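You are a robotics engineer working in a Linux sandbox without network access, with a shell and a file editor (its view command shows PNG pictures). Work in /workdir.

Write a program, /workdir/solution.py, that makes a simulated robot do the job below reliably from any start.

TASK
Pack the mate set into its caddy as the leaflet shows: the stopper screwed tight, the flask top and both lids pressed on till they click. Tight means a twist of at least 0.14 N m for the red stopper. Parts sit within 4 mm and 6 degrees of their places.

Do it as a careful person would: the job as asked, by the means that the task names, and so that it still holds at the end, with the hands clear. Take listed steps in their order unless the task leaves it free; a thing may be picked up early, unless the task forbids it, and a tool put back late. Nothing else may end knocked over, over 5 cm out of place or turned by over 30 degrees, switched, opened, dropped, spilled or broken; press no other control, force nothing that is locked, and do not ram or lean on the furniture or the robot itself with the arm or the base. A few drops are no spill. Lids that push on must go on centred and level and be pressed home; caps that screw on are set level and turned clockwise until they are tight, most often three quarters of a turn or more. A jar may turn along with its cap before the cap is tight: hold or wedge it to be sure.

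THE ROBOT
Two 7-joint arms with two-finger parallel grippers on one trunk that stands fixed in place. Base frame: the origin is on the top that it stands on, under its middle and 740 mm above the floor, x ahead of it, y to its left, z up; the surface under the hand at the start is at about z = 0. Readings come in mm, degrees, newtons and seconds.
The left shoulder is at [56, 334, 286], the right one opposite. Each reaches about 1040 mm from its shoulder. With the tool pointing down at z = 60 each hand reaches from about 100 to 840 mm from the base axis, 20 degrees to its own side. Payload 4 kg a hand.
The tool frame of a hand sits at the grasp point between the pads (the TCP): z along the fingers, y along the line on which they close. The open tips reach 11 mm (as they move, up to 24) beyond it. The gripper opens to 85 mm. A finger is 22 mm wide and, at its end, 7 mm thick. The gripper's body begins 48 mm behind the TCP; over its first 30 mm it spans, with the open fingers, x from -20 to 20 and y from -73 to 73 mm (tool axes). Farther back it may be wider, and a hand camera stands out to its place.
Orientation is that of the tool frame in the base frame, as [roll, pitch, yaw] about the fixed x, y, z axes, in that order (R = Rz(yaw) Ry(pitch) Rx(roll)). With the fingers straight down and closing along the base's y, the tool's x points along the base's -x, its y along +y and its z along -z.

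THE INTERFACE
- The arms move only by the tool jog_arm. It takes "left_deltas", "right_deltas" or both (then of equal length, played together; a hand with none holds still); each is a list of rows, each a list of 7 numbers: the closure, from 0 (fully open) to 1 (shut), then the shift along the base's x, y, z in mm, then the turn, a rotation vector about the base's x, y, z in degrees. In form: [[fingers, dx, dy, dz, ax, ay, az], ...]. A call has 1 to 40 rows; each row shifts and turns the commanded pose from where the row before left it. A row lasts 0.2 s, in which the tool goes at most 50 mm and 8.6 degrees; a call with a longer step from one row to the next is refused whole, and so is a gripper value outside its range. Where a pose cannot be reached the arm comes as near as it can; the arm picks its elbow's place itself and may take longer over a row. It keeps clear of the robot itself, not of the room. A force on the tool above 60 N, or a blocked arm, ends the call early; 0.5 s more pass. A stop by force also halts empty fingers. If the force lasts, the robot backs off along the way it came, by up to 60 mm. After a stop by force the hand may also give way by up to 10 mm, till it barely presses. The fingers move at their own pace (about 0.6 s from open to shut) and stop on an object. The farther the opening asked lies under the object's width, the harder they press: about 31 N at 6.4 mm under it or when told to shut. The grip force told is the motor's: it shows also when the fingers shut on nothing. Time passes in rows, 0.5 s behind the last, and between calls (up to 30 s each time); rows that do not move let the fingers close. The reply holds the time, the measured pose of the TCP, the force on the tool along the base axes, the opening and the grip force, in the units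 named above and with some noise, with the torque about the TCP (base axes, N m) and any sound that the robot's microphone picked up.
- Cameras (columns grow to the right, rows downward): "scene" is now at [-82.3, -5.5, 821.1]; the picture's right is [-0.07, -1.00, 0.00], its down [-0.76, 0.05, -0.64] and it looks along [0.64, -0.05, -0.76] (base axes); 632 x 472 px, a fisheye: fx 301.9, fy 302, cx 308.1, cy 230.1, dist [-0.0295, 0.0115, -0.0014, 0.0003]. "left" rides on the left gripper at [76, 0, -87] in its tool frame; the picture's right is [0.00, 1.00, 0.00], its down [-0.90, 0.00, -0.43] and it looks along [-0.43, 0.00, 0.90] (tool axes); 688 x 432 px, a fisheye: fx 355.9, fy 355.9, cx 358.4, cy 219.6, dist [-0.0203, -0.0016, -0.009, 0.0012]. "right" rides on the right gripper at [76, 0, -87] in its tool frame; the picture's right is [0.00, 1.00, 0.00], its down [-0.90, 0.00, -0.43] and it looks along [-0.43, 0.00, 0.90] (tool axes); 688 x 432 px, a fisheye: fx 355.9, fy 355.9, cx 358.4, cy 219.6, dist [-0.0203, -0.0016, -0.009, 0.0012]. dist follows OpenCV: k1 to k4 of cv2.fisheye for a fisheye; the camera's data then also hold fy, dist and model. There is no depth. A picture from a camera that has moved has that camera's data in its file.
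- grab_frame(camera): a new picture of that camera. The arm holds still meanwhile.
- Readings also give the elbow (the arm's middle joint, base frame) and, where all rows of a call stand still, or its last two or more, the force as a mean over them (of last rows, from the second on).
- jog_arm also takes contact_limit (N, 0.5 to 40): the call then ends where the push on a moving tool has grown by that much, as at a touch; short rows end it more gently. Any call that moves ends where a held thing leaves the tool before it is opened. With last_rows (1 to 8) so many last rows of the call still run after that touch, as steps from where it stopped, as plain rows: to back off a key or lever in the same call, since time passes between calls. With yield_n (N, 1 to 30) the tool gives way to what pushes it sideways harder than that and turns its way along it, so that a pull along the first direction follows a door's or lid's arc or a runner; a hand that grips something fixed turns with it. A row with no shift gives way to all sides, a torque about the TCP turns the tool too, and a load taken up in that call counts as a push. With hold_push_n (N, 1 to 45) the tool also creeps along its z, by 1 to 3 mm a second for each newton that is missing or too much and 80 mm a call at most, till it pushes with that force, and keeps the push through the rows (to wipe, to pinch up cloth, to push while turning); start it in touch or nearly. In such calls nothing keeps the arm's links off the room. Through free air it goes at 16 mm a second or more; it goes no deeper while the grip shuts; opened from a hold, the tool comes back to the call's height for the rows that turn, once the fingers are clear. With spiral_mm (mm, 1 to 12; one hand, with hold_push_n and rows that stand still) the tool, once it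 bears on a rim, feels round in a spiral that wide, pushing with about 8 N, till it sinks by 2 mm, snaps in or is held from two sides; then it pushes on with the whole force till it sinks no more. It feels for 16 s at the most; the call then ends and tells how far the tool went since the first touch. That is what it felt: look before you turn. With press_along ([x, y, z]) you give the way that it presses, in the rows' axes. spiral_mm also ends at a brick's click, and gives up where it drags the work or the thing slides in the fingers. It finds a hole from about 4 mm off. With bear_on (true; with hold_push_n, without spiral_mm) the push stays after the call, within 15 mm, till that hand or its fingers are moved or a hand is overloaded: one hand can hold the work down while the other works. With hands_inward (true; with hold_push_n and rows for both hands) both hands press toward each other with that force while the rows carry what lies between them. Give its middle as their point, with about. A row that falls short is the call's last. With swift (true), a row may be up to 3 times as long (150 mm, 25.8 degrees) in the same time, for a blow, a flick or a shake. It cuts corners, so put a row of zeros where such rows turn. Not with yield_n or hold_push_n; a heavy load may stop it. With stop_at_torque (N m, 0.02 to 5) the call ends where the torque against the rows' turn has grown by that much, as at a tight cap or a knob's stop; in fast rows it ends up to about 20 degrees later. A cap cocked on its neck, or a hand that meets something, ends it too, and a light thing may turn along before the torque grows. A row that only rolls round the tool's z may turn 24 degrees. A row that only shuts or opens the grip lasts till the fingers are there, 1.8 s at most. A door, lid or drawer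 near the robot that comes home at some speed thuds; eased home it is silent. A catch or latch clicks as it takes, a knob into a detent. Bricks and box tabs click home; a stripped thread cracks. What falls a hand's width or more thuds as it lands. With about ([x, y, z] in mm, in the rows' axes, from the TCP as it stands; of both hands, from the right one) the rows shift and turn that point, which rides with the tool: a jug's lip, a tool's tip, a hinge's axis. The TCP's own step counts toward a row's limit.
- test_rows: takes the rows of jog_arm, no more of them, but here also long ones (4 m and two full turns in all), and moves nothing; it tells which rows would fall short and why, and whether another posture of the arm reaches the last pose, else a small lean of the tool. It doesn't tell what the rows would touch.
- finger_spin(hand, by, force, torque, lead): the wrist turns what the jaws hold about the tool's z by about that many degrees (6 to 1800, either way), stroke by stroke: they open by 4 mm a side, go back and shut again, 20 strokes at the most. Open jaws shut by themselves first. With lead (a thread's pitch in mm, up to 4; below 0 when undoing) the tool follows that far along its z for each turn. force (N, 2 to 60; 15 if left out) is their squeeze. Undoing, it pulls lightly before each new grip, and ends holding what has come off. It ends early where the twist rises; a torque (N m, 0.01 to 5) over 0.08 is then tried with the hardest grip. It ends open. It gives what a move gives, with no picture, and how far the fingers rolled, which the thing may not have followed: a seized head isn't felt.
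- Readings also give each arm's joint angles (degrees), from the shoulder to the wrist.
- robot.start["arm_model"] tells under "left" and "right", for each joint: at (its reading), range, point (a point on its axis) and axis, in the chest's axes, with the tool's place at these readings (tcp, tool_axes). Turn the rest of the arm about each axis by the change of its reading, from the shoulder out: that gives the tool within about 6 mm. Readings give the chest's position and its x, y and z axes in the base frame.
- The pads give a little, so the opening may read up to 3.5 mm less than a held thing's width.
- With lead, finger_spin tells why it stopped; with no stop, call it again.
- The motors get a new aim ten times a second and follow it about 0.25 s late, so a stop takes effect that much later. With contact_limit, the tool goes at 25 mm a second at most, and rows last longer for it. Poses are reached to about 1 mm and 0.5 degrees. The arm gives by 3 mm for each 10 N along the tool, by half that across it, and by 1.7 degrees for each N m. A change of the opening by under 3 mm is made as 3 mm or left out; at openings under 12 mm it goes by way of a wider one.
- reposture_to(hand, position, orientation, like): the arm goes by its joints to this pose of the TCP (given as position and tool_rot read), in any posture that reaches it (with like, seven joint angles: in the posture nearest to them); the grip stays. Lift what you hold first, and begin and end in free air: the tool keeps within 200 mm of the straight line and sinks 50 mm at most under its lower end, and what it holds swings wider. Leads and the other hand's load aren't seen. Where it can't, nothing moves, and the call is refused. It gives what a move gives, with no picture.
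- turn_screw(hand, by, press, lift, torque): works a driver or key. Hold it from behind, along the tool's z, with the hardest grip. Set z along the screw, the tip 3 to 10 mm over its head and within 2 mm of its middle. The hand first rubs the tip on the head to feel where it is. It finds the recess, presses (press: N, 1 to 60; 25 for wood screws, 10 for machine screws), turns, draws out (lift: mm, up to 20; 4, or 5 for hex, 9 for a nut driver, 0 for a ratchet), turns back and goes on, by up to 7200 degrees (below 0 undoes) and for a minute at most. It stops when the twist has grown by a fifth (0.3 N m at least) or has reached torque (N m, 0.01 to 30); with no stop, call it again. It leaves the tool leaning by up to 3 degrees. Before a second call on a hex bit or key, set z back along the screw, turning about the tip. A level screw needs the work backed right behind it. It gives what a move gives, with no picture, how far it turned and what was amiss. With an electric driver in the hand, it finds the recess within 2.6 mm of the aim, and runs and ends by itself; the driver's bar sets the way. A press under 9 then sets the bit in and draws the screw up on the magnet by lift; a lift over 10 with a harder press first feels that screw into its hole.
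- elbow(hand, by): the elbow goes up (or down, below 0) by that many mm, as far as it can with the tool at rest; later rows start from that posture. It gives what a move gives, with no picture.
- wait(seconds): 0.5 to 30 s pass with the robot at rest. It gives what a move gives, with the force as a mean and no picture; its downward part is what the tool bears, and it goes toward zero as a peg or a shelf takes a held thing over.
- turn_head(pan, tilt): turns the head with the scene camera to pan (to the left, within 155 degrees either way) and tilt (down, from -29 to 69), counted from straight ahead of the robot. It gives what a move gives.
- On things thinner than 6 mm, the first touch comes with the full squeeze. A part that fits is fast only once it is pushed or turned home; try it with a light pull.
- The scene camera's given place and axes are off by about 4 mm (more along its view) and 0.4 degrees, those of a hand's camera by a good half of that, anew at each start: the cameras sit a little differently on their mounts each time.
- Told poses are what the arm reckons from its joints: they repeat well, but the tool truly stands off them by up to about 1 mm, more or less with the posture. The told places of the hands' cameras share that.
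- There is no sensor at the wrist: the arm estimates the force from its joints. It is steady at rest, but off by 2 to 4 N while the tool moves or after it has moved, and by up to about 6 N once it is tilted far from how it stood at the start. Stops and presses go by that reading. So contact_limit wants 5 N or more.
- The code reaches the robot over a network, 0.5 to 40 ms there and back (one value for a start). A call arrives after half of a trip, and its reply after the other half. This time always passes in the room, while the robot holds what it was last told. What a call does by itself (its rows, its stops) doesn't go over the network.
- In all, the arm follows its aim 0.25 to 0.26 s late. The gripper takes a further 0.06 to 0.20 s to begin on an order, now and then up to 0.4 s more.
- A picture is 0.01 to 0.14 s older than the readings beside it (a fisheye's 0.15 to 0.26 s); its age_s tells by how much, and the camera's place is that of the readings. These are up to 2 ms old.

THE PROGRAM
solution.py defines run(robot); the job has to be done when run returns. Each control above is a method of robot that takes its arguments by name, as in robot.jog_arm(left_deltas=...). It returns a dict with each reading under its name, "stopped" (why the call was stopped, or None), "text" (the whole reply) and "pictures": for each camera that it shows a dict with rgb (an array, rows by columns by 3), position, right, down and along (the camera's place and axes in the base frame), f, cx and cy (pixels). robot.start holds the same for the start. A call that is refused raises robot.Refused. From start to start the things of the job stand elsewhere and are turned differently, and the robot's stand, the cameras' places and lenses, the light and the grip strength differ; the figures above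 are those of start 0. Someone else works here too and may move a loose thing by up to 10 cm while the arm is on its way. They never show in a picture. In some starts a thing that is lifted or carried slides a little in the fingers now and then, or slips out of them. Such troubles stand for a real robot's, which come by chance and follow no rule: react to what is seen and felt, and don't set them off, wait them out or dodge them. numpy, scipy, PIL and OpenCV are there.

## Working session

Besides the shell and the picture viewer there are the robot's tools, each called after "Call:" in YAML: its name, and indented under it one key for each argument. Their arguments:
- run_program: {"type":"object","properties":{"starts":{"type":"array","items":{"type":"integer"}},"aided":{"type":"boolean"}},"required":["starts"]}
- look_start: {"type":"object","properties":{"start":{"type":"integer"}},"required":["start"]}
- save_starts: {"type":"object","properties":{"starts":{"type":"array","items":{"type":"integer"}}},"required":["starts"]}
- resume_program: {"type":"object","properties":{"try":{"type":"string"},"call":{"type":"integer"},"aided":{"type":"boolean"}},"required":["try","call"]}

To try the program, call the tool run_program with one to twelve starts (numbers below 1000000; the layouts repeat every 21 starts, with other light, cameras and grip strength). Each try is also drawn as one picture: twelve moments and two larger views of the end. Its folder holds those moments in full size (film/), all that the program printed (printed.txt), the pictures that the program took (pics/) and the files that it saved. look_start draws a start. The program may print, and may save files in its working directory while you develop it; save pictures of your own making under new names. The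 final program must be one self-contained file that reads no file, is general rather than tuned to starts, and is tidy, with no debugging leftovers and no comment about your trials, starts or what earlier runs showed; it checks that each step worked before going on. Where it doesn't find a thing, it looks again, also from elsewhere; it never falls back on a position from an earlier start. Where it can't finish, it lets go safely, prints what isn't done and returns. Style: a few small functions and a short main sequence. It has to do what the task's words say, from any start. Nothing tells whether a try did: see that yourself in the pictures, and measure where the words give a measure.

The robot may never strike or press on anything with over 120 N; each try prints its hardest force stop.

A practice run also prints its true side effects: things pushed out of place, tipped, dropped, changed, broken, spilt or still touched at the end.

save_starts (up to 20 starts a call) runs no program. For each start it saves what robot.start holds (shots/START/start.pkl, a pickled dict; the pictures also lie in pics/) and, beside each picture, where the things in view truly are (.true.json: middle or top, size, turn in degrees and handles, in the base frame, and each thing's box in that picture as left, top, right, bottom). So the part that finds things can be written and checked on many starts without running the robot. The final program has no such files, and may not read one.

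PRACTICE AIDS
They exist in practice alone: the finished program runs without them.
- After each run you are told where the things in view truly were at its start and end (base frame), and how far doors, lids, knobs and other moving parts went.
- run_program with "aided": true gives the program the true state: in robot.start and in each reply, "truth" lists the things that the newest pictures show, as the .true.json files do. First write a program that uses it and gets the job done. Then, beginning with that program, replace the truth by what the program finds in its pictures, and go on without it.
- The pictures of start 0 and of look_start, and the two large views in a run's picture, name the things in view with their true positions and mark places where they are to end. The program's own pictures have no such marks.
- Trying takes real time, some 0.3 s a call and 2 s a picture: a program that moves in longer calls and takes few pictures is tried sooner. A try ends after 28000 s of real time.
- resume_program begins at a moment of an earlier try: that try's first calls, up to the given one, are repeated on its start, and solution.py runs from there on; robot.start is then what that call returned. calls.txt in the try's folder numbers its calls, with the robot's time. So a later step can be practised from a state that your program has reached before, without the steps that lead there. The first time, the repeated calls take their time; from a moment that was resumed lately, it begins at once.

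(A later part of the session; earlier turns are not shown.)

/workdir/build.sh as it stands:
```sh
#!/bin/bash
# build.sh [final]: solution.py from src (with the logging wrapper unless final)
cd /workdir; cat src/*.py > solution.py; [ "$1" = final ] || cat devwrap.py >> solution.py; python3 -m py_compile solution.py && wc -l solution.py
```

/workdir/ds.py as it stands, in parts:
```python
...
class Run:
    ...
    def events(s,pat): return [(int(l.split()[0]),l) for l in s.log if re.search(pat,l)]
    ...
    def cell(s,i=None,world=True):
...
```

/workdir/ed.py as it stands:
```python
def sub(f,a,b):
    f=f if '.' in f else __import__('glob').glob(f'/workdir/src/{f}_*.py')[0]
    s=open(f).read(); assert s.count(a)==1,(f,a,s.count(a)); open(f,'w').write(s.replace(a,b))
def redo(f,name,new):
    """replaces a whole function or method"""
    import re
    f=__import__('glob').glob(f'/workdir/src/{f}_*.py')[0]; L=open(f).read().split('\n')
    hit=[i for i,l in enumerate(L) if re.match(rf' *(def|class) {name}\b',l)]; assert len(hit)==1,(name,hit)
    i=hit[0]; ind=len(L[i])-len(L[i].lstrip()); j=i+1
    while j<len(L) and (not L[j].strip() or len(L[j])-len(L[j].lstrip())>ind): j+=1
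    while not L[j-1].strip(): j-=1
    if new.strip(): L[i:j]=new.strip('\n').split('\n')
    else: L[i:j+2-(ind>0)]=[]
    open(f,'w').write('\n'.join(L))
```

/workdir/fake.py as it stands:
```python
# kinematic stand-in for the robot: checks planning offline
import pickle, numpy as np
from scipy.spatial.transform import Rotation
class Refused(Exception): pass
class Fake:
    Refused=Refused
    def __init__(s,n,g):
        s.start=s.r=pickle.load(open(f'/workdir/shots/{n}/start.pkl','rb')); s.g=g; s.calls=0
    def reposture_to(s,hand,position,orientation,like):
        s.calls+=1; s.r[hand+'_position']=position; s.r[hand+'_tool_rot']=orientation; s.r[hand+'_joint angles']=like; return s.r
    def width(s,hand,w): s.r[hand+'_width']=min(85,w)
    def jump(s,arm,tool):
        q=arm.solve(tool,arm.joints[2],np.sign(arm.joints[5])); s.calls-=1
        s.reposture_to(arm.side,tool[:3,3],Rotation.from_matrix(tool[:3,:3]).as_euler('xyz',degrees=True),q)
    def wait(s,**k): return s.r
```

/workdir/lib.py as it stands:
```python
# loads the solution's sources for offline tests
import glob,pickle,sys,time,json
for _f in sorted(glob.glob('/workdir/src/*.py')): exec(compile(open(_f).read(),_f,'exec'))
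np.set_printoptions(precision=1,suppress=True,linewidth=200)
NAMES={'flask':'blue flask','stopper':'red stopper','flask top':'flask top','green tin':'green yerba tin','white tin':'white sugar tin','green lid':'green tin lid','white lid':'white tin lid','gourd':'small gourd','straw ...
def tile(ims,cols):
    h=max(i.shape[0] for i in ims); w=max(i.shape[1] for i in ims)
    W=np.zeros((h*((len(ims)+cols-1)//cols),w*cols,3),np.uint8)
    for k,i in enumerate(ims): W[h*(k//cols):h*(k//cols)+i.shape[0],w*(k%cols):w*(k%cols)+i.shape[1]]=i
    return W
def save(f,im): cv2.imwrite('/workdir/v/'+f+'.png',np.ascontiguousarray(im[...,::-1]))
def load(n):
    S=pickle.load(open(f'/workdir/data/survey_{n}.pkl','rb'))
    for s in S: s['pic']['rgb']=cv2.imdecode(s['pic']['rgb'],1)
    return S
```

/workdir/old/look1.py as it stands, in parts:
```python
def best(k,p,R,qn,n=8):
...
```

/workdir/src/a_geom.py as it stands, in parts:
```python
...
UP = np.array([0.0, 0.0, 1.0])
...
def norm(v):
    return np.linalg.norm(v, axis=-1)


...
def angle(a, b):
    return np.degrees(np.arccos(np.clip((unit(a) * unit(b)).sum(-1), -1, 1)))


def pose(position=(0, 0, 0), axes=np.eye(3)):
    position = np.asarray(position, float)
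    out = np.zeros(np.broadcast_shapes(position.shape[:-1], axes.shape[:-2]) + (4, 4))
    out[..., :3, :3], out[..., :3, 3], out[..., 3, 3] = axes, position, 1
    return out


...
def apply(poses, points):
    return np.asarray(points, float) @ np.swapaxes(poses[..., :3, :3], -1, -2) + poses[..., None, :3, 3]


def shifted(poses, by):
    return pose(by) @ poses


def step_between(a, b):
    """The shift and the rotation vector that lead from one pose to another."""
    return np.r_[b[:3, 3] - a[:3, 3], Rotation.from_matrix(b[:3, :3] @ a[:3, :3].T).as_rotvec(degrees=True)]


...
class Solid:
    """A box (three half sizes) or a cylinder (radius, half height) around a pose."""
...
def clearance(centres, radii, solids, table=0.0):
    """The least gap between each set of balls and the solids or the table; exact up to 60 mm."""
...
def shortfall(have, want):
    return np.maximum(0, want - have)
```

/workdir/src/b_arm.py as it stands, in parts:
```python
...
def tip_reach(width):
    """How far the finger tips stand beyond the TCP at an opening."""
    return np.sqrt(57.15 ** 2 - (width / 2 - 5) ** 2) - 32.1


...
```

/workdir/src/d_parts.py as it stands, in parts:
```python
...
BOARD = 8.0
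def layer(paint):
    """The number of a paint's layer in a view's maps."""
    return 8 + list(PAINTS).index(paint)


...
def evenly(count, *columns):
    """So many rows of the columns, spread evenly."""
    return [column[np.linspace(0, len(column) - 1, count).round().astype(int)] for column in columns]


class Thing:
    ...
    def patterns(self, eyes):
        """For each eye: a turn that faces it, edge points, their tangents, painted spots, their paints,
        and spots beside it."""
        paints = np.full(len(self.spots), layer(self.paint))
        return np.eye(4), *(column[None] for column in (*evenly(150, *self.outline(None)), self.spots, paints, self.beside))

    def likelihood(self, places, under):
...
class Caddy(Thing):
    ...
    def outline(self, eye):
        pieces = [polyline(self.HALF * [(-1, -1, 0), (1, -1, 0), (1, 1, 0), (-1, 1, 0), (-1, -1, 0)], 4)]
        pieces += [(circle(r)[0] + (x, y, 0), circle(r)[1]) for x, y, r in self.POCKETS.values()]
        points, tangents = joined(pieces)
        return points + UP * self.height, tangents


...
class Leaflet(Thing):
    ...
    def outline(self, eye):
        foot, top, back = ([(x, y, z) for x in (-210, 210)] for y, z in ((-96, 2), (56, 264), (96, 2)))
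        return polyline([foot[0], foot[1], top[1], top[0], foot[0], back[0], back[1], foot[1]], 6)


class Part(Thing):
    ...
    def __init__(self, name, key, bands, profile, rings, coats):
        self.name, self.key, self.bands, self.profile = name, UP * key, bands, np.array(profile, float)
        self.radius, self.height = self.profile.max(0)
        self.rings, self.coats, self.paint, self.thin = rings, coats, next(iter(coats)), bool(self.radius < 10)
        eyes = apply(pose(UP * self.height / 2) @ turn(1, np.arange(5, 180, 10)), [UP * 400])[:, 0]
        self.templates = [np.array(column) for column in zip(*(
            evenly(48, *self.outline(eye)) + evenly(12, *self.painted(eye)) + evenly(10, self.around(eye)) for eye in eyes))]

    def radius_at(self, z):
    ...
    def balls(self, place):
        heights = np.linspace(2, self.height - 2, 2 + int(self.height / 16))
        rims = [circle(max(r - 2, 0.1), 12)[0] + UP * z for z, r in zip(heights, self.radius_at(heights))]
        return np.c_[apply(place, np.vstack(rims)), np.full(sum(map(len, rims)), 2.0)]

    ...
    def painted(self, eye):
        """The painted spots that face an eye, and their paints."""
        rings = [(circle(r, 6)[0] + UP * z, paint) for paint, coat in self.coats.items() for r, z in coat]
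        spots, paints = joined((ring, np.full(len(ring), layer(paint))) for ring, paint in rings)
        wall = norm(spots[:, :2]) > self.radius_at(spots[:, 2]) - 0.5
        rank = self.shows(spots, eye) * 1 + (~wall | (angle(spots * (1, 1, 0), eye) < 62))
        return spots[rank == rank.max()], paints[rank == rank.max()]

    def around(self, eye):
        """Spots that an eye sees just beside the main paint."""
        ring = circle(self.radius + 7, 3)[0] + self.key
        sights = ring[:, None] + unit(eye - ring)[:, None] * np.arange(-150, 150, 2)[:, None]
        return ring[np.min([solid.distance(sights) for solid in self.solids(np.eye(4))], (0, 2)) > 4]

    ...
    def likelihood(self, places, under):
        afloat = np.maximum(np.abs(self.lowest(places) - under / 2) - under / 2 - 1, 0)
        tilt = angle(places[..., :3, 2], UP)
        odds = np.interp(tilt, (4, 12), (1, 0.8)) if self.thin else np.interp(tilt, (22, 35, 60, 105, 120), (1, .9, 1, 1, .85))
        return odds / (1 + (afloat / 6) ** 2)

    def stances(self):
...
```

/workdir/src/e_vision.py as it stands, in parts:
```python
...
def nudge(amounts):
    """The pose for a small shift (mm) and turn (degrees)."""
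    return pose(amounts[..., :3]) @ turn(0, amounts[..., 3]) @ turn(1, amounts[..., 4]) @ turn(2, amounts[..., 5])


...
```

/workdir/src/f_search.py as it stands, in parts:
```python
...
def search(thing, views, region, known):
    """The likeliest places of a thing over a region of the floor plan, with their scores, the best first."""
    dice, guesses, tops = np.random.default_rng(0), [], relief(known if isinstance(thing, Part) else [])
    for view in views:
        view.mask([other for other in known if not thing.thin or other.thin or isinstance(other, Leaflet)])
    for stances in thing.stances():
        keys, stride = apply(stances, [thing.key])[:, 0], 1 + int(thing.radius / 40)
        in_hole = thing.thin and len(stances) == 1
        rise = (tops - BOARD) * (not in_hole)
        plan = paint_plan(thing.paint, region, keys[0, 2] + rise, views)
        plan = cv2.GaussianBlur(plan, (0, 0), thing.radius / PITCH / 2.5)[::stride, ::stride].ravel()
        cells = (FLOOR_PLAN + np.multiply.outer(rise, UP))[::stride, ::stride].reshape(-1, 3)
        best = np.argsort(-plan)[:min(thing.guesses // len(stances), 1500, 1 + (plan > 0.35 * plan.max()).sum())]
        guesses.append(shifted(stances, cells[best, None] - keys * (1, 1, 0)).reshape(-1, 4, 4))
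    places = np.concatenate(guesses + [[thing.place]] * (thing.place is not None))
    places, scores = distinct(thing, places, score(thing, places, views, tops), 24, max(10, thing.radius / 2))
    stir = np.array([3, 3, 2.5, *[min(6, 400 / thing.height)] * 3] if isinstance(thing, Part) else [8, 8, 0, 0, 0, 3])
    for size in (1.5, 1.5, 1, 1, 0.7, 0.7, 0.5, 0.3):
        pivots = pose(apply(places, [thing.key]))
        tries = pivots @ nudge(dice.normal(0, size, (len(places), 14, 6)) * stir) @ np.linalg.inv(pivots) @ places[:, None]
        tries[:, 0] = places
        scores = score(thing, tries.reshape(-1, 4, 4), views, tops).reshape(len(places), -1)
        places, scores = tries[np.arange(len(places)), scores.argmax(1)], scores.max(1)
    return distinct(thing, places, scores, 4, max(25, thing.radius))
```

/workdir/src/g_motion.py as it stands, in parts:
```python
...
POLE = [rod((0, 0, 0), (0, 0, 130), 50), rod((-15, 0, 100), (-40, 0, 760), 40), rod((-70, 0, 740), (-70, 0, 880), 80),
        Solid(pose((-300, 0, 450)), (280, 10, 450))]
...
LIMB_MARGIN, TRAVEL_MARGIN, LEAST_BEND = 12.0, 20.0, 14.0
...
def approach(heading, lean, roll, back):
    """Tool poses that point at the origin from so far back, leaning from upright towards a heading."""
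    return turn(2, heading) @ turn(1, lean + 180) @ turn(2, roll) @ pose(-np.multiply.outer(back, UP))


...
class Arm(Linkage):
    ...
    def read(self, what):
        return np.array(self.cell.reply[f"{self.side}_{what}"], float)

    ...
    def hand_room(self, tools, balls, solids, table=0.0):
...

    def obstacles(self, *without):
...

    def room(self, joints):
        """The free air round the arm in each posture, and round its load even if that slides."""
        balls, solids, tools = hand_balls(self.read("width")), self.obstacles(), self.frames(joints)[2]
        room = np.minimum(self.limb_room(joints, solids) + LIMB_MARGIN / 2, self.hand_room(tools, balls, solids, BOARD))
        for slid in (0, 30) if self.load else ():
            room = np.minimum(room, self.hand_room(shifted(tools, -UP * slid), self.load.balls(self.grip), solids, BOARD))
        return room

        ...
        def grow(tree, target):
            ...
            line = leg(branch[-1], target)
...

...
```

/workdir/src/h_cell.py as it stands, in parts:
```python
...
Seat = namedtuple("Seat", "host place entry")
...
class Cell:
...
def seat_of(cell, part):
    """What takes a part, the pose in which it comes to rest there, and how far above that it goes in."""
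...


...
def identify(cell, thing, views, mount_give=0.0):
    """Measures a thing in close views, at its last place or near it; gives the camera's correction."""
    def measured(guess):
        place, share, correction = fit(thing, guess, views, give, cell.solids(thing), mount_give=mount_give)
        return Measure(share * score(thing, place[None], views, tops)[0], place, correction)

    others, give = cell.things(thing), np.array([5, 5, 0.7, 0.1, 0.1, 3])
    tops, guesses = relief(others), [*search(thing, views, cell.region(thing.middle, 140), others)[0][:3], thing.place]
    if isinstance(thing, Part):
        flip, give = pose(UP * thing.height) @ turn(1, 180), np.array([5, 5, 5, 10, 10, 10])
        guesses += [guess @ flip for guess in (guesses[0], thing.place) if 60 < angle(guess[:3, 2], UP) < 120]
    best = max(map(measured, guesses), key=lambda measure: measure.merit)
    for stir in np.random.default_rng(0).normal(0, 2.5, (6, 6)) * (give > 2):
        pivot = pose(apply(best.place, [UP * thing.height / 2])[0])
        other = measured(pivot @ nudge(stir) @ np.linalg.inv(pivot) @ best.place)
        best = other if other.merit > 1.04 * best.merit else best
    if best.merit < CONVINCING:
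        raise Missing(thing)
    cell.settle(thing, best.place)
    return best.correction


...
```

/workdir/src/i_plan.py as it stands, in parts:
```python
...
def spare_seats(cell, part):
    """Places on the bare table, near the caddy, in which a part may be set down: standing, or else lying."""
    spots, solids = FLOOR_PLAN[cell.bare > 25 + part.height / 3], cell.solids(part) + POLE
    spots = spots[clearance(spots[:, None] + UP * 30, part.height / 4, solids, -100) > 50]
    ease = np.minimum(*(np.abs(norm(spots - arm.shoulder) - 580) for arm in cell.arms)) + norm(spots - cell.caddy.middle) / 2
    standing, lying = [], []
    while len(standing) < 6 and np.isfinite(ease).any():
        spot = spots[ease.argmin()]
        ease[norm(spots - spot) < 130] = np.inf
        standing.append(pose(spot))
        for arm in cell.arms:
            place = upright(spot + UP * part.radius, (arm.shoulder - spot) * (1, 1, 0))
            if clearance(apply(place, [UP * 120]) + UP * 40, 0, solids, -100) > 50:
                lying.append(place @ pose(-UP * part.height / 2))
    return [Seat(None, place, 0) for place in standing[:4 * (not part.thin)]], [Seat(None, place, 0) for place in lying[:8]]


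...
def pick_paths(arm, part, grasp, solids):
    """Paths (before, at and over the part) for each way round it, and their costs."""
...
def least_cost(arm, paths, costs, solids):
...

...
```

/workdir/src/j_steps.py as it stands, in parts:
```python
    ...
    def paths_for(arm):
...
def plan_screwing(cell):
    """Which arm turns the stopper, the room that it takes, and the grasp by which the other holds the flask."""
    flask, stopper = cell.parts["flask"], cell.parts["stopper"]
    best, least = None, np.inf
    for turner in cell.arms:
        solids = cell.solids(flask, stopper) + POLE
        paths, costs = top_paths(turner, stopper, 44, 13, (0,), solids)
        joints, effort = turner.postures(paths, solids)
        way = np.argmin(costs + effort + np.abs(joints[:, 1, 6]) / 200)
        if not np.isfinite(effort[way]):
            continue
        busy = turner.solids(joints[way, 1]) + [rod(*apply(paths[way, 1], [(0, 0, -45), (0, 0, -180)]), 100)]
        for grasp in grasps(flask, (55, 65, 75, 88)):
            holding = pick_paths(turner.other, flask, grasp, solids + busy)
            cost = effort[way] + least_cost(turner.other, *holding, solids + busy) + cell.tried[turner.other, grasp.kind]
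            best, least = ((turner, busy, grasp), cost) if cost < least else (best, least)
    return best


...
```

```bash
cd /workdir && python - <<'EOF'
import glob,re,collections
import numpy as np
D=collections.defaultdict(list)
for f in sorted(glob.glob('runs/029_*/log.txt')):
    seq=[]
    for l in open(f):
        if 'SETBACK' in l: print(f,l.strip())
        m=re.search(r'EXP (\w) (\w+) (\S+) (\S+) (\S+) (\S+) \[(.*)\]',l)
        if m:
            seq.append(f"{float(m[3]):.0f},{float(m[4]):.0f}t{m[6]}"+(f"z{m[5]}" if m[5]!='87' else ''))
            if m[2]=='away': D[m[1]].append(('>'.join(seq),np.hypot(float(m[3]),float(m[4])))); seq=[]
for k in sorted(D): print(k,np.round(sorted(v for _,v in D[k]),1)); print('   ',' | '.join(s for s,_ in D[k]))
EOF
```

```text
A [0.7 0.7 0.7 1.1 1.2 1.3 1.6 1.6 1.6 2.2 2.8 2.9 3.  4.2 4.5 5.1 6.1 6.4]
    -2,0t0>-2,-1t0>-2,-1t0 | -1,-0t0>-2,-2t2>-2,-2t2 | -1,1t1>4,1t4>4,1t4 | -2,-0t0>-0,1t1>-0,1t1 | -1,1t0>-0,-2t3>3,-1t4 | -2,0t0>-3,0t1>-3,0t1 | 1,-1t0>1,-1t0>1,-1t0 | -0,-1t0>-0,-1t0>-0,-1t0 | -1,-0t0>-0,-2t1>-0,-2t1 | 1,0t1>6,3t5>6,3t5 | 1,0t1>1,4t3>6,2t6 | 1,0t0>5,2t4>5,2t4 | -0,0t0>2,-0t0>2,-0t0 | 1,-0t0>1,-0t0>1,-0t0 | -1,-0t0>-1,-0t0>-1,-0t0 | 0,1t0>-0,-1t1>-0,-1t1 | -1,0t0>-1,-1t1>-1,-1t1 | 1,-0t1>3,3t4>3,3t4
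B [0.3 0.3 1.  1.4 1.6 1.7 3.4 3.5 4.2 4.5 4.8 4.8 4.9 5.  5.2 5.4 5.7 6. ]
    -1,-0t1>-1,-0t1z89>0,3t3>4,3t6 | -1,1t1>-1,1t1z89>4,2t5>4,2t5 | -1,1t0>-1,1t0z89>4,1t4>4,1t4 | -1,-0t0>-1,-0t0z89>3,2t4>3,2t4 | -1,-0t0>-1,-0t0z89>-3,1t2>-3,1t2 | -1,1t0>-1,1t0z89>2,-0t1>2,-0t1 | 1,0t0>0,0t0z89>0,0t0>0,0t0 | -0,-1t0>-1,-0t0z89>1,2t3>5,2t5 | 0,0t0>0,0t0z89>0,0t0>0,0t0 | 1,0t1>1,0t1z89>5,1t5>5,1t5 | 0,-0t0>0,-0t0z89>2,4t4>6,2t5 | 1,0t1>1,0t1z89>0,1t2>0,1t2 | -0,0t1>-0,0t1z89>-5,3t6>-5,3t6 | -1,-0t0>-1,-0t0z89>-1,-1t1>-1,-1t1 | -1,-0t0>-1,-0t0z89>-1,-0t0>-1,-0t0 | 1,1t0>0,1t0z89>-5,1t5>-5,1t5 | 0,1t0>0,1t0z89>5,1t4>5,1t4 | -1,0t0>-1,0t0z89>3,4t3>3,4t3
C [0.5 0.5 0.7 0.7 0.7 1.2 1.6 1.9 2.  2.1 2.2 2.5 3.2 3.2 4.1 5.1 6.1 6.4]
    -1,-0t1>-2,0t0z93>-2,-1t1>-2,-1t1 | 0,1t0>-1,1t0z93>-2,0t1>-2,0t1 | -2,1t0>-2,1t0z92>2,-3t3>3,-1t4 | -0,2t2>-0,2t2z93>-1,4t4>-1,4t4 | -1,-0t1>-1,-0t1z93>2,-2t2>2,-2t2 | -1,1t1>-1,-0t1z93>-1,-0t0>-1,-0t0 | -0,-2t0>-0,-1t0z92>-0,-2t0>-0,-2t0 | -0,-1t1>1,-1t1z93>1,-2t1>1,-2t1 | -0,-1t0>-0,-1t0z93>-0,-1t0>-0,-1t0 | 0,-0t0>-0,0t0z93>0,-0t0>0,-0t0 | 0,-0t1>-0,0t1z93>6,2t6>6,2t6 | 0,-0t1>0,-0t1z93>0,-0t1>0,-0t1 | -1,-0t1>-1,-0t0z93>-2,0t2>-2,0t2 | -1,-0t0>-1,-0t0z93>1,-3t3>5,-2t5 | -1,-0t1>-2,0t1z93>1,-1t1>1,-1t1 | 1,1t0>1,1t0z93>0,2t1>0,2t1 | 0,1t1>-1,1t1z92>-0,-1t1>-0,-1t1 | 1,-0t1>0,1t1z93>4,-3t5>5,-3t6
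D [0.3 0.7 0.9 1.2 1.2 1.3 1.6 2.5 2.7 2.7 3.9 4.2 4.5 4.5 4.8 4.9 5.2 6.4]
    -1,1t0>-1,1t0>-1,1t0>-1,1t0 | 0,1t1>4,1t4>4,1t4>4,1t4 | -1,-0t0>-1,-0t0>-1,-0t0>-1,-0t0 | -0,-1t1>-0,-1t0>-0,-1t0>-0,-1t0 | -2,-0t1>-1,-0t0>-1,-0t0>-1,-0t0 | -1,-0t0>-2,0t2>-4,2t4>-4,2t4 | -0,-1t0>3,0t3>4,2t5>4,2t5 | -1,-0t0>-0,-1t0>-1,-3t1>-1,-3t1 | -0,-1t1>3,0t3>4,2t4>4,2t4 | 1,0t0>-5,-1t5>-5,-1t5>-5,-1t5 | -0,0t1>6,2t6>6,2t6>6,2t6 | 1,0t1>-1,-0t0>-1,-0t0>-1,-0t0 | -0,0t0>-2,1t2>-2,1t2>-2,1t2 | 0,0t0>-2,-1t2>-2,-1t2>-2,-1t2 | -0,0t0>0,1t0>-0,0t0>-0,0t0 | 0,1t0>-1,0t0>3,-2t3>3,-2t3 | 0,1t0>4,-0t4>5,-2t6>5,-2t6 | 0,1t0>-0,2t1>-0,2t1>-0,2t1
```

```bash
cd /workdir && python - <<'EOF'
import glob,re,collections
import numpy as np
rows=[]
for f in sorted(glob.glob('runs/029_*/log.txt')):
    tr=None
    for l in open(f):
        m=re.search(r'EXP (\w) away (\S+) (\S+) (\S+) (\S+)',l)
        if m: tr=np.hypot(float(m[2]),float(m[3]))
        m=re.search(r'seen_at_seat brush (\w+) (\w+) \[.*?\] T(\d+) err\[(.*?)\] t(\d+) like (\S+)',l)
        if m and tr is not None: rows.append((int(m[5]),int(m[3]),round(tr,1),m[1][0]+m[2][0],round(float(np.hypot(*np.array(m[4].split(),float)[:2])),1))); tr=None
for t in range(7): print(t,' '.join(f"T{T}/{tr}/{ok}/e{e}" for tt,T,tr,ok,e in sorted(rows) if tt==t))
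EOF
```

```text
0 T0/0.3/TT/e1.1 T0/0.3/TT/e1.2 T0/0.5/TT/e0.6 T0/0.7/TT/e0.7 T0/0.7/TT/e0.9 T0/0.7/TT/e1.4 T0/0.9/TT/e0.6 T0/1.2/TT/e0.5 T0/1.3/TT/e1.7 T0/1.6/TT/e0.5 T1/0.3/TT/e1.5 T1/0.7/TT/e0.6 T1/0.7/TT/e0.8 T1/1.2/TT/e0.7 T1/1.3/TT/e1.5 T1/1.4/TT/e1.1 T1/1.6/TT/e0.6 T1/2.2/TT/e1.1 T2/1.2/TT/e0.9
1 T1/0.5/TT/e0.1 T1/0.7/TT/e0.7 T1/0.7/TT/e0.8 T1/1.1/TT/e1.2 T1/1.2/TT/e1.2 T1/1.6/TT/e0.7 T1/1.6/TT/e0.7 T1/1.6/TT/e0.9 T1/1.7/TT/e1.6 T1/1.9/TT/e0.4 T1/2.0/TT/e0.8 T1/2.1/TT/e0.4 T1/2.2/TT/e0.3 T2/1.6/TT/e0.9 T2/2.7/TT/e1.2 T2/2.9/TT/e0.7
2 T2/1.0/TT/e0.9 T2/2.5/TT/e0.5 T2/2.8/TT/e0.4 T2/3.2/TT/e0.4 T3/2.5/TT/e0.4 T3/2.7/TT/e0.8 T3/3.4/TT/e0.7
3 T3/3.9/TF/e0.5 T3/4.8/TF/e1.1
4 T3/3.0/TF/e1.1 T3/3.5/TF/e1.8 T4/3.2/TF/e0.7 T4/4.1/TF/e1.1 T4/4.2/TF/e0.5 T4/4.2/TF/e0.9 T4/4.2/TF/e1.0 T4/4.5/TF/e0.8 T4/4.5/TF/e1.1 T4/4.8/TF/e0.4 T4/4.8/TT/e1.0 T4/5.1/TF/e0.5
5 T4/4.5/TF/e1.1 T5/4.5/TF/e0.8 T5/4.9/TF/e0.8 T5/5.1/TF/e0.7 T5/5.2/TF/e1.3 T5/6.0/TF/e1.0 T5/6.1/TF/e1.1 T6/4.9/TF/e1.2 T6/5.4/TF/e0.5
6 T5/5.0/TF/e0.3 T6/5.2/TF/e0.4 T6/5.7/TF/e1.7 T6/6.1/TF/e0.8 T6/6.4/TF/e0.4 T6/6.4/TF/e0.8 T6/6.4/TF/e1.0
```

```bash
cd /workdir && cat > /tmp/e1.py <<'EOF'
exec(open('/workdir/ed.py').read())
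redo('h','in_seat','''
def in_seat(cell, part):
    offset = np.linalg.inv(seat_of(cell, part).place) @ part.place
    x, y, z = apply(offset, [UP * part.height / 2])[0] - UP * part.height / 2
    return angle(offset[:3, 2], UP) < (2.8 if part.thin else 5.5) and np.hypot(x, y) < 3.3 and z < 4
''')
EOF
python /tmp/e1.py && ./build.sh && cat t_mc.py par.sh
```

```text
1846 solution.py
# Monte Carlo: can a part in a random resting pose be brought to its seat (planning only)?
exec(open('bench.py').read())
def world(n):
    r=_R(); r.start=pickle.load(open(f'shots/{n}/start.pkl','rb')); c=Cell(r); c.reply=dict(r.start)
    W=pickle.load(open(f'data/world_{n}.pkl','rb')); c.table=Solid(W['table'],TABLE); c.bare=W['bare']; c.clutter=[Solid(p,h) for p,h in W['clutter']]
    for t in (c.leaflet,c.caddy,*c.parts.values()): t.place=W['places'][t.name]
    for a in c.arms: setq(a,np.r_[REST,0])
    return c
def setq(a,q,t=None):
    t=a.frames(q)[2] if t is None else t
    a.cell.reply.update({a.side+'_joint angles':q,a.side+'_position':t[:3,3],a.side+'_tool_rot':Rotation.from_matrix(t[:3,:3]).as_euler('xyz',degrees=True)})
def sample(seed):
    d=np.random.default_rng(seed); c=world(int(d.integers(20))); k=int(d.integers(10)); p=c.parts[ORDER[k]]; home=p.middle
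    for name in ORDER[:k]: q=c.parts[name]; q.place=seat_of(c,q).place; q.packed=True
    for _ in range(200):
        ways=p.stances(); w=int(d.choice([0,1,1,1,len(ways)-1])) or int(p.thin); way=ways[w][0]
        spot=(home+(c.caddy.middle-home)*d.random())*(1,1,0)+np.r_[d.normal(0,80,2),0]
        pl=pose(spot)@turn(2,d.uniform(0,360))@shifted(way,-UP*BOARD/2); b=p.balls(pl)
        room=clearance(b[None,:,:3],b[:,3],c.solids(p)+POLE+[a.solids()[0] for a in c.arms],-100)[0]
        if room>0 and c.table.distance(spot)<0: p.place=pl; return c,p,room
def chain(c,p,n=5):
    o=[]
    for _ in range(n):
        m=plan_move(c,p,c.arms)
        if not m: return False,o
        arm,g,seat=m; o.append(f"{arm.side[0]}{int(g.kind[1])}"+('D' if seat is None else '' if seat.host else 'S' if seat.place[2,2]>.5 else 'L'))
        c.tried[arm,g.kind]+=1; c.tried[arm,p]+=1
        if seat and seat.host: return True,o
        c.tried['detour',p]+=1
        if seat: p.place=seat.place; continue
        paths,costs=pick_paths(arm,p,g,arm.obstacles(p)); J,e=arm.postures(paths,arm.obstacles(p)); b=np.argmin(costs+e)
        if not np.isfinite((costs+e)[b]): return False,o
        grip=np.linalg.inv(paths[b,1])@p.place; setq(arm,J[b,1],shifted(paths[b,1],UP*12)); c.reply[arm.side+'_width']=g.width
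        new=shifted(plan_drag(arm,p,grip)@grip,-UP*12); o[-1]+=f"{norm((new-p.place)[:3,3]):.0f}"; p.place=new; setq(arm,np.r_[REST,0])
    return False,o
if __name__=='__main__':
    good=n=0
    for seed in (range(*map(int,sys.argv[1:4])) if sys.argv[1]!='only' else map(int,sys.argv[2:])):
        c,p,room=sample(seed); t0=time.process_time(); s=f"{seed} {p.name} T{angle(p.place[:3,2],UP):.0f} at {p.middle[:2].round()} room {min(room,99):.0f} dcad {c.caddy.solids()[0].distance(p.middle):.0f} dcol {min(norm((p.middle-a.shoulder)[:2]) for a in c.arms):.0f}"
        ok,o=chain(c,p); good+=ok; n+=1
        if not ok or len(o)>2: print('ok  ' if ok else 'FAIL',s,*o,f'{time.process_time()-t0:.0f}s',flush=True)
    print(good,'of',n)
#!/bin/bash
# par.sh script "args1" "args2"
export OMP_NUM_THREADS=1 OPENBLAS_NUM_THREADS=1 OPENCV_FOR_THREADS_NUM=1
python3 $1 $2 > /tmp/a 2>&1 & python3 $1 $3 > /tmp/b 2>&1; wait; cat /tmp/a /tmp/b
```

```bash
cd /workdir && timeout 570 ./par.sh t_mc.py "0 80 2" "1 80 2"; cat /tmp/a /tmp/b | tail -0
```

```text
(no output)
```

```bash
cd /workdir && sleep 200; pgrep -f t_mc.py; cat /tmp/a /tmp/b
```

```text
FAIL 48 white tin T90 at [446. 194.] room 1 dcad 28 dcol 410 17s
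ok   62 white lid T144 at [689. 357.] room 31 dcad 46 dcol 629 l130D100 l105L r50 23s
ok   66 brush T90 at [666. 333.] room 20 dcad 73 dcol 606 l90D70 l110D0 l105L l75 80s
39 of 40
ok   1 green lid T144 at [ 82. 191.] room 61 dcad 305 dcol 141 r130D40 r130D40 r105L l105L l62 38s
ok   7 white lid T144 at [877. 218.] room 99 dcad 169 dcol 825 l110D100 l125L r125L r105L l37 48s
ok   15 white lid T144 at [702.  45.] room 70 dcad 96 dcol 702 r130D100 r125L l125L l105L l50 43s
FAIL 27 white lid T144 at [563. 222.] room 6 dcad 27 dcol 514 11s
ok   39 green lid T144 at [147. 171.] room 74 dcad 307 dcol 181 r130D100 l125L l62 25s
ok   43 white lid T144 at [364. 125.] room 50 dcad 186 dcol 367 r125L l105L l50 30s
FAIL 45 green lid T144 at [714. 158.] room 2 dcad 31 dcol 676 8s
ok   69 green lid T144 at [ 479. -269.] room 16 dcad 45 dcol 423 r105L r88L r62 24s
```

```bash
cd /workdir && cat /tmp/a /tmp/b | tail -3; python t_drops.py
```

```text
ok   43 white lid T144 at [364. 125.] room 50 dcad 186 dcol 367 r125L l105L l50 30s
FAIL 45 green lid T144 at [714. 158.] room 2 dcad 31 dcol 676 8s
ok   69 green lid T144 at [ 479. -269.] room 16 dcad 45 dcol 423 r105L r88L r62 24s
start4 343 green lid insert>carry>go>travel hand [511. 263. 164.] was [562.0, 402.0, 69.0] now [482.0, 209.0, 25.0] t 7 d caddy 229
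start4 377 green lid move>insert>line_up>slide hand [402. -25. 191.] was [482.0, 208.0, 75.0] now [398.0, -24.0, 117.0] t 0 d caddy 102
start10 102 flask pack>move>pick>slide hand [912. -45.  82.] was [922.0, -41.0, 29.0] now [945.0, -41.0, 29.0] t 90 d caddy 412
start14 215 white tin pack>move>pick>slide hand [428. 694. 129.] was [428.0, 698.0, 51.0] now [431.0, 701.0, 51.0] t 0 d caddy 424
start18 336 green lid pack>move>pick>slide hand [875. 351.  97.] was [883.0, 352.0, 20.0] now [921.0, 384.0, 14.0] t 0 d caddy 435
start8 364 gourd pack>move>pick>slide hand [456.  72. 134.] was [456.0, 73.0, 47.0] now [458.0, 73.0, 47.0] t 0 d caddy 209
start10 293 green tin carry>go>travel>hop hand [462. 251. 175.] was [417.0, 259.0, 100.0] now [420.0, 115.0, 26.0] t 90 d caddy 202
start10 411 white lid pack>move>pick>slide hand [398.  74.  87.] was [397.0, 74.0, 14.0] now [391.0, 69.0, 14.0] t 0 d caddy 248
start31 147 stopper carry>go>travel>hop hand [831. 188. 124.] was [869.0, 153.0, 73.0] now [864.0, 189.0, 23.0] t 0 d caddy 258
start36 99 flask pack>move>pick>slide hand [ 224. -321.   85.] was [212.0, -320.0, 29.0] now [213.0, -320.0, 29.0] t 90 d caddy 366
start36 199 stopper carry>go>travel>hop hand [ 339. -143.  193.] was [280.0, -215.0, 67.0] now [217.0, -392.0, 18.0] t 93 d caddy 422
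start40 506 brush pack>move>pick>slide hand [211.  82. 193.] was [209.0, 79.0, 83.0] now [210.0, 80.0, 83.0] t 5 d caddy 347
start31 120 flask carry>go>travel>hop hand [829. -79. 174.] was [832.0, -65.0, 79.0] now [1007.0, -37.0, 29.0] t 90 d caddy 462
start36 131 flask pack>move>pick>slide hand [ 218. -349.   92.] was [234.0, -354.0, 33.0] now [202.0, -437.0, 29.0] t 90 d caddy 468
start44 270 green tin pack>move>pick>slide hand [290. 179. 153.] was [287.0, 183.0, 58.0] now [296.0, 180.0, 58.0] t 0 d caddy 234
start44 339 green lid carry>go>travel>hop hand [331. 256. 194.] was [240.0, 271.0, 72.0] now [-276.0, 1198.0, -726.0] t 180 d caddy 1454
```

```bash
cd /workdir && awk 'length>120{print FILENAME":"FNR": "length}' src/*.py | wc -l; awk 'length>120{print FILENAME":"FNR": "$0}' src/*.py | cut -c1-170; python -c "import pyflakes" 2>&1; cat sim.py | head -60
```

```text
19
src/b_arm.py:25:     middle = [(x, 0, -60, 12) for x in (-8, 8)] + [(0, 0, -118, 38), (0, 0, -145, 42), (50, 0, -113, 12), (62, 0, -152, 20)]
src/d_parts.py:58:         return np.eye(4), *(column[None] for column in (*evenly(150, *self.outline(None)), self.spots, paints, self.beside))
src/d_parts.py:119:                 Solid(self.place @ pose((0, 30, 50)), (135, 60, 50)), Solid(self.place @ pose((0, 40, 110)), (135, 35, 60))]
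src/d_parts.py:136:             evenly(48, *self.outline(eye)) + evenly(12, *self.painted(eye)) + evenly(10, self.around(eye)) for eye in eyes))]
src/d_parts.py:177:                 r, z, off = (start + (end - start) * (np.arange(count)[:, None] + [[[0.5]], [[0.51]]]) / max(count, 1)).T
src/d_parts.py:212:         odds = np.interp(tilt, (4, 12), (1, 0.8)) if self.thin else np.interp(tilt, (22, 35, 60, 105, 120), (1, .9, 1, 1, .85))
src/d_parts.py:248:              [(6, 0), (5.7, 114), (5.7, 133), (3.5, 168)], {"gold": [(0.1, z) for z in (117, 121, 125, 147, 154, 161)]}),
src/f_search.py:42:     core = cv2.morphologyEx(cv2.medianBlur(low, 3), cv2.MORPH_OPEN, cv2.getStructuringElement(cv2.MORPH_ELLIPSE, (13, 13)))
src/f_search.py:122:         tries = pivots @ nudge(dice.normal(0, size, (len(places), 14, 6)) * stir) @ np.linalg.inv(pivots) @ places[:, None]
src/g_motion.py:74:             room = np.minimum(room, self.hand_room(shifted(tools, -UP * slid), self.load.balls(self.grip), solids, BOARD))
src/g_motion.py:96:         wanted = np.minimum(TRAVEL_MARGIN, (room[:2] - 1.5 + 0.15 * norm(tools[:, None, :3, 3] - tools[:2, :3, 3])).min(1))
src/g_motion.py:130:                 grow(trees[0], targets[np.argmax(cKDTree([branch[-1] for branch in trees[0]]).query(targets)[0].clip(0, 60))])
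src/g_motion.py:247:         costs = extra / 70 + lean / 40 + shortfall(clearance(sights, 0, self.obstacles(*without)), 15) / 5 + prefer(cameras)
src/i_plan.py:13:     ease = np.minimum(*(np.abs(norm(spots - arm.shoulder) - 580) for arm in cell.arms)) + norm(spots - cell.caddy.middle) / 2
src/i_plan.py:23:     return [Seat(None, place, 0) for place in standing[:4 * (not part.thin)]], [Seat(None, place, 0) for place in lying[:8]]
src/i_plan.py:64:     stretches = [(a[1], b[1]) for a, b in zip(part.profile, part.profile[1:]) if abs(b[0] - a[0]) < 1 and b[1] - a[1] > 9]
src/j_steps.py:190:     tools = pose(apply(part.place, [UP * part.height])[0]) @ approach(heading, lean, roll, tip_reach(width) - depth)[wanted]
src/j_steps.py:200:     arm = min(cell.arms, key=lambda arm: least_cost(arm, *paths_for(arm), cell.solids() + POLE) - 2 * (arm is cell.last))
src/j_steps.py:234:             cost = effort[way] + least_cost(turner.other, *holding, solids + busy) + cell.tried[turner.other, grasp.kind]
Traceback (most recent call last):
  File "<string>", line 1, in <module>
    import pyflakes
ModuleNotFoundError: No module named 'pyflakes'
# kinematic dry run of the whole program on saved worlds, with perfect sight: finds crashes and planning dead ends
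import sys,os
exec(open('/workdir/lib.py').read())
class Refused(Exception): pass
class Sim:
    Refused=Refused
    def __init__(s,n):
        s.start=pickle.load(open(f'/workdir/shots/{n}/start.pkl','rb')); s.r={k:v for k,v in s.start.items() if k not in('pictures','truth')}; s.r['stopped']=None; s.r['text']=''
        s.L={k:Linkage(s.start,k) for k in('left','right')}; s.hold={}; s.short=0
    def tool(s,h): return pose(s.r[h+'_position'],Rotation.from_euler('xyz',s.r[h+'_tool_rot'],degrees=True).as_matrix())
    def set(s,h,t,q): s.r.update({h+'_position':t[:3,3].tolist(),h+'_tool_rot':Rotation.from_matrix(t[:3,:3]).as_euler('xyz',degrees=True).tolist(),h+'_joint angles':list(q)})
    def out(s,dt,**k): s.r['clock']+=dt; return dict(s.r,**k)
    def reposture_to(s,hand,position,orientation,like):
        d=np.abs(np.array(like)-s.r[hand+'_joint angles']).max(); s.set(hand,pose(position,Rotation.from_euler('xyz',orientation,degrees=True).as_matrix()),like); return s.out(1+d/18)
    def jog_arm(s,left_deltas=None,right_deltas=None,**k):
        h='left' if left_deltas else 'right'; rows=np.array(left_deltas or right_deltas); t=s.tool(h); q=np.array(s.r[h+'_joint angles'])
        assert len(rows)<=40 and norm(rows[:,1:4]).max()<=50 and norm(rows[:,4:]).max()<=8.6
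        t=pose(t[:3,3]+rows[:,1:4].sum(0),Rotation.from_rotvec(rows[:,4:].sum(0),degrees=True).as_matrix()@t[:3,:3])
        if sys._getframe(1).f_code.co_name=='call' and 'contact_limit' in k and k['contact_limit']!=12: t=shifted(t,UP*(15 if k['contact_limit']==6 else 8))
        q2=s.L[h].solve(t,q[2])
        if s.L[h].slack(q2)<0 or np.abs(q2-q).max()>100: _log('OUT OF REACH',q,q2); s.short+=1; q2=q
        s.set(h,t,q2); s.r[h+'_width']=max(85*(1-rows[-1,0]),s.hold.get(h,0) if rows[-1,0]==1 else 0)
        if rows[-1,0]<1: s.hold.pop(h,0)
        return s.out(.5+.2*len(rows),heard='snap' if 'press' in _stack2() else None)
    def wait(s,seconds): return s.out(1)
    def turn_head(s,**k): return s.out(1)
    def finger_spin(s,hand,**k): s.r[hand+'_width']=44; return s.out(90,stopped='torque asked',**{'fingers rolled':890})
    def grab_frame(s,camera):
        p=dict(s.start['pictures'][camera])
        if camera!='scene': c=s.tool(camera)@CAMERA; p.update(position=c[:3,3],right=c[:3,0],down=c[:3,1],along=c[:3,2])
        else: p.update(position=np.array([-90.4,0,810.8]),right=np.array([0,-1.,0]),down=np.array([-.847,0,-.5316]),along=np.array([.5316,0,-.847]))
        return dict(pictures={camera:p},stopped=None)
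def _stack2():
    f=sys._getframe(); o=[]
    while f: o.append(f.f_code.co_name); f=f.f_back
    return o
W={}
def search(th,v,region,known): return W['places'][th.name][None],np.array([.7])
def fit(th,place,v,give,solids=(),frame=None,mount_give=0.0): return place,.9,np.eye(4)
def evidence(th,places,v): return np.full(len(places),.7)
def identify(c,th,v,mount_give=0):
    for x in v: x.mask([])
    return np.eye(4)
def find_table(v): return Solid(W['table'],TABLE)
def find_cloth(*a): return Cloth()
def find_stand(c): return [Solid(p,h) for p,h in W['clutter']]
def paint_plan(*a): return (W['bare']>0)*1.0
Balance.gains=lambda *a:np.ones(3)
View.maps=property(lambda v:np.zeros((17,*v.rgb.shape[:2]),np.uint8))
_rf=reach_for
def reach_for(arm,part,grasp,*a):
    f=arm.fingers
    def g(w):
        if w==0: sim.hold[arm.side]=grasp.width
        return f(w)
    arm.fingers=g
    try: return _rf(arm,part,grasp,*a)
    finally: del arm.fingers
_fl=Arm.flaws; _ro=Arm.route; CH=[]
def flaws(*a): CH[-1]+=1; return _fl(*a)
```

```bash
cd /workdir && cat > t_moved.py <<'EOF'
exec(open('bench.py').read())
for name in sorted(os.listdir('keep')):
    if len(sys.argv)>1 and not name.startswith(sys.argv[1]): continue
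    R=Run(name); last={}; held={}; o=[]
    picks=[(i,re.search(r'plan_move (.*?) (left|right|NONE)',l)[1]) for i,l in R.events('plan_move')]
    grips=[i for i,l in R.events(r'reach_for>fingers')]
    for i,(n,k,r) in enumerate(R.C,1):
        if n!='grab_frame': continue
        for t in r.get('truth',[]):
            p=np.array(t['centre']); nm=t['name']
            if nm in last and norm(p-last[nm][1])>12:
                cur=[w for j,w in picks if j<=i][-1:]
                touched=any(last[nm][0]-8<=g<=i for g in grips) and any(NAMES[w]==nm for j,w in picks if j<=i)
                if not touched and R.ctx[i].split('>')[-2:][0] not in('insert','line_up','pick','set_aside'): o.append(f"{nm}@{last[nm][0]}-{i} {norm(p-last[nm][1]):.0f} ({cur} {R.ctx[i][-22:]})")
            last[nm]=(i,p)
    if o: print(name,'; '.join(o))
EOF
python t_moved.py
```

```text
020_start0 red stopper@171-181 851 (['stopper'] ain>sweep>look_at>look); red stopper@197-207 851 (['stopper'] ain>sweep>look_at>look); red stopper@219-229 853 (['stopper'] ain>sweep>look_at>look); red stopper@232-240 624 (['stopper'] et_aside>set_down>look); red stopper@240-254 73 (['stopper'] ook_round>look_at>look); red stopper@275-286 550 (['stopper'] ain>sweep>look_at>look)
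020_start1 mate set leaflet@196-206 28 (['stopper'] pack>screw>look)
020_start15 red stopper@186-196 714 (['stopper'] ain>sweep>look_at>look); red stopper@212-222 709 (['stopper'] ain>sweep>look_at>look); red stopper@238-248 711 (['stopper'] ain>sweep>look_at>look); red stopper@254-262 605 (['stopper'] et_aside>set_down>look); red stopper@262-270 51 (['stopper'] ook_round>look_at>look); red stopper@292-302 713 (['stopper'] ain>sweep>look_at>look)
020_start3 flask top@117-122 90 (['stopper'] ook_round>look_at>look)
020_start4 white tin lid@342-348 27 (['green lid'] ain>sweep>look_at>look)
025_start11 white sugar tin@247-258 90 (['white tin'] ook_round>look_at>look)
025_start17 blue flask@91-95 111 (['flask'] ook_round>look_at>look)
025_start6 blue flask@103-114 89 (['flask'] ook_round>look_at>look)
026_start21 small gourd@270-275 97 (['white tin'] ve>pick>reach_for>look)
026_start23 green yerba tin@245-249 82 (['green tin'] ook_round>look_at>look); small gourd@407-416 71 (['gourd'] ook_round>look_at>look)
026_start25 white tin lid@312-325 99 (['white lid'] ook_round>look_at>look)
027_start24 flask top@118-122 69 (['stopper'] ook_round>look_at>look)
027_start30 flask top@113-118 60 (['stopper'] ook_round>look_at>look)
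027_start36 blue flask@171-179 71 (['flask'] ook_round>look_at>look); white sugar tin@339-351 48 (['white tin'] ook_round>look_at>look)
027_start42 white sugar tin@267-278 130 (['white tin'] ook_round>look_at>look)
027_start51 green tin lid@306-310 87 (['green lid'] ook_round>look_at>look)
```

```bash
cd /workdir && cp -r src old/src_029 && cat > /tmp/e1.py <<'EOF'
exec(open('/workdir/ed.py').read())
sub('b',"""    middle = [(x, 0, -60, 12) for x in (-8, 8)] + [(0, 0, -118, 38), (0, 0, -145, 42), (50, 0, -113, 12), (62, 0, -152, 20)]
""","""    middle = [(-8, 0, -60, 12), (8, 0, -60, 12), (0, 0, -118, 38), (0, 0, -145, 42)]
    middle += [(50, 0, -113, 12), (62, 0, -152, 20)]
""")
sub('d',"""        paints = np.full(len(self.spots), layer(self.paint))
        return np.eye(4), *(column[None] for column in (*evenly(150, *self.outline(None)), self.spots, paints, self.beside))
""","""        edges, paints = evenly(150, *self.outline(None)), np.full(len(self.spots), layer(self.paint))
        return np.eye(4), *(column[None] for column in (*edges, self.spots, paints, self.beside))
""")
sub('d',"""                Solid(self.place @ pose((0, 30, 50)), (135, 60, 50)), Solid(self.place @ pose((0, 40, 110)), (135, 35, 60))]
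""","""                Solid(self.place @ pose((0, 30, 50)), (135, 60, 50)),
                Solid(self.place @ pose((0, 40, 110)), (135, 35, 60))]
""")
sub('d',"""        self.templates = [np.array(column) for column in zip(*(
            evenly(48, *self.outline(eye)) + evenly(12, *self.painted(eye)) + evenly(10, self.around(eye)) for eye in eyes))]
""","""        looks = [evenly(48, *self.outline(eye)) + evenly(12, *self.painted(eye)) + evenly(10, self.around(eye))
                 for eye in eyes]
        self.templates = [np.array(column) for column in zip(*looks)]
""")
sub('d',"""                r, z, off = (start + (end - start) * (np.arange(count)[:, None] + [[[0.5]], [[0.51]]]) / max(count, 1)).T
""","""                shares = (np.arange(count)[:, None] + [[[0.5]], [[0.51]]]) / max(count, 1)
                r, z, off = (start + (end - start) * shares).T
""")
sub('d',"""        tilt = angle(places[..., :3, 2], UP)
        odds = np.interp(tilt, (4, 12), (1, 0.8)) if self.thin else np.interp(tilt, (22, 35, 60, 105, 120), (1, .9, 1, 1, .85))
        return odds / (1 + (afloat / 6) ** 2)
""","""        tilts, odds = ((4, 12), (1, 0.8)) if self.thin else ((22, 35, 60, 105, 120), (1, 0.9, 1, 1, 0.85))
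        return np.interp(angle(places[..., :3, 2], UP), tilts, odds) / (1 + (afloat / 6) ** 2)
""")
sub('d',"""(5.7, 133), (3.5, 168)], {"gold": [(0.1, z) for z in (117, 121, 125, 147, 154, 161)]}),
""","""(5.7, 133), (3.5, 168)],
             {"gold": [(0.1, z) for z in (117, 121, 125, 147, 154, 161)]}),
""")
sub('f',"""    core = cv2.morphologyEx(cv2.medianBlur(low, 3), cv2.MORPH_OPEN, cv2.getStructuringElement(cv2.MORPH_ELLIPSE, (13, 13)))
    near = cv2.dilate(core, np.ones((11, 11)))
""","""    disc = cv2.getStructuringElement(cv2.MORPH_ELLIPSE, (13, 13))
    near = cv2.dilate(cv2.morphologyEx(cv2.medianBlur(low, 3), cv2.MORPH_OPEN, disc), np.ones((11, 11)))
""")
sub('f',"""        pivots = pose(apply(places, [thing.key]))
        tries = pivots @ nudge(dice.normal(0, size, (len(places), 14, 6)) * stir) @ np.linalg.inv(pivots) @ places[:, None]
""","""        stirs = nudge(dice.normal(0, size, (len(places), 14, 6)) * stir)
        tries = about(apply(places, [thing.key]), stirs) @ places[:, None]
""")
sub('a','''def step_between(a, b):''','''def about(pivot, motion):
    """The same motion, with its turn made about a point."""
    return pose(pivot) @ motion @ pose(-pivot)


def step_between(a, b):''')
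sub('h',"""        pivot = pose(apply(best.place, [UP * thing.height / 2])[0])
        other = measured(pivot @ nudge(stir) @ np.linalg.inv(pivot) @ best.place)
""","""        other = measured(about(apply(best.place, [UP * thing.height / 2])[0], nudge(stir)) @ best.place)
""")
sub('g',"""        for slid in (0, 30) if self.load else ():
            room = np.minimum(room, self.hand_room(shifted(tools, -UP * slid), self.load.balls(self.grip), solids, BOARD))
""","""        for holding in (tools, shifted(tools, -UP * 30)) if self.load else ():
            room = np.minimum(room, self.hand_room(holding, self.load.balls(self.grip), solids, BOARD))
""")
sub('g',"""        wanted = np.minimum(TRAVEL_MARGIN, (room[:2] - 1.5 + 0.15 * norm(tools[:, None, :3, 3] - tools[:2, :3, 3])).min(1))
""","""        from_ends = norm(tools[:, None, :3, 3] - tools[:2, :3, 3])
        wanted = np.minimum(TRAVEL_MARGIN, (room[:2] - 1.5 + 0.15 * from_ends).min(1))
""")
sub('g',"""                grow(trees[0], targets[np.argmax(cKDTree([branch[-1] for branch in trees[0]]).query(targets)[0].clip(0, 60))])
""","""                novelty = cKDTree([branch[-1] for branch in trees[0]]).query(targets)[0]
                grow(trees[0], targets[novelty.clip(0, 60).argmax()])
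""")
sub('g',"""        costs = extra / 70 + lean / 40 + shortfall(clearance(sights, 0, self.obstacles(*without)), 15) / 5 + prefer(cameras)
""","""        hidden = shortfall(clearance(sights, 0, self.obstacles(*without)), 15)
        costs = extra / 70 + lean / 40 + hidden / 5 + prefer(cameras)
""")
sub('i',"""    ease = np.minimum(*(np.abs(norm(spots - arm.shoulder) - 580) for arm in cell.arms)) + norm(spots - cell.caddy.middle) / 2
""","""    reaches = np.array([norm(spots - arm.shoulder) for arm in cell.arms])
    ease = np.abs(reaches - 580).min(0) + norm(spots - cell.caddy.middle) / 2
""")
sub('i',"        standing.append(pose(spot))\n","        standing.append(Seat(None, pose(spot), 0))\n")
sub('i',"lying.append(place @ pose(-UP * part.height / 2))","lying.append(Seat(None, place @ pose(-UP * part.height / 2), 0))")
sub('i',"return [Seat(None, place, 0) for place in standing[:4 * (not part.thin)]], [Seat(None, place, 0) for place in lying[:8]]","return [] if part.thin else standing[:4], lying[:8]")
sub('i',"""    stretches = [(a[1], b[1]) for a, b in zip(part.profile, part.profile[1:]) if abs(b[0] - a[0]) < 1 and b[1] - a[1] > 9]
""","""    sides = zip(part.profile, part.profile[1:])
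    stretches = [(low, high) for (r0, low), (r1, high) in sides if abs(r1 - r0) < 1 and high - low > 9]
""")
sub('j',"""    tools = pose(apply(part.place, [UP * part.height])[0]) @ approach(heading, lean, roll, tip_reach(width) - depth)[wanted]
""","""    top = apply(part.place, [UP * part.height])[0]
    tools = shifted(approach(heading, lean, roll, tip_reach(width) - depth)[wanted], top)
""")
sub('j',"""    arm = min(cell.arms, key=lambda arm: least_cost(arm, *paths_for(arm), cell.solids() + POLE) - 2 * (arm is cell.last))
""","""    def effort(arm):
        return least_cost(arm, *paths_for(arm), cell.solids() + POLE) - 2 * (arm is cell.last)

    arm = min(cell.arms, key=effort)
""")
sub('j',"""            holding = pick_paths(turner.other, flask, grasp, solids + busy)
            cost = effort[way] + least_cost(turner.other, *holding, solids + busy) + cell.tried[turner.other, grasp.kind]
""","""            holding = pick_paths(holder, flask, grasp, solids + busy)
            cost = effort[way] + least_cost(holder, *holding, solids + busy) + cell.tried[holder, grasp.kind]
""")
sub('j',"""    for turner in cell.arms:
        solids = cell.solids(flask, stopper) + POLE
""","""    for turner, holder in (cell.arms, cell.arms[::-1]):
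        solids = cell.solids(flask, stopper) + POLE
""")
EOF
python /tmp/e1.py && ./build.sh && awk 'length>120{print FILENAME":"FNR": "$0}' src/*.py; sed -n 60,100p sim.py
```

```text
1863 solution.py
def flaws(*a): CH[-1]+=1; return _fl(*a)
def route(*a):
    CH.append(0); t=time.process_time(); r=_ro(*a)
    if r is None or CH[-1]>300: _log('ROUTE',r is not None,CH[-1],f'{time.process_time()-t:.1f}s',a[0].joints,a[1])
    return r
Arm.flaws,Arm.route=flaws,route
exec(open('devwrap.py').read())
if __name__=='__main__':
    os.makedirs('runs/sim',exist_ok=True)
    for n in map(int,sys.argv[1:]):
        W.update(pickle.load(open(f'data/world_{n}.pkl','rb'))); sim=Sim(n); os.makedirs(f'runs/sim{n}',exist_ok=True)
        _S.update(logname=f'runs/sim{n}/log.txt',n=0,pics=0,calls=[],clock=0); print('==',n); run(sim); print('short',sim.short,flush=True) if sim.short else 0
```

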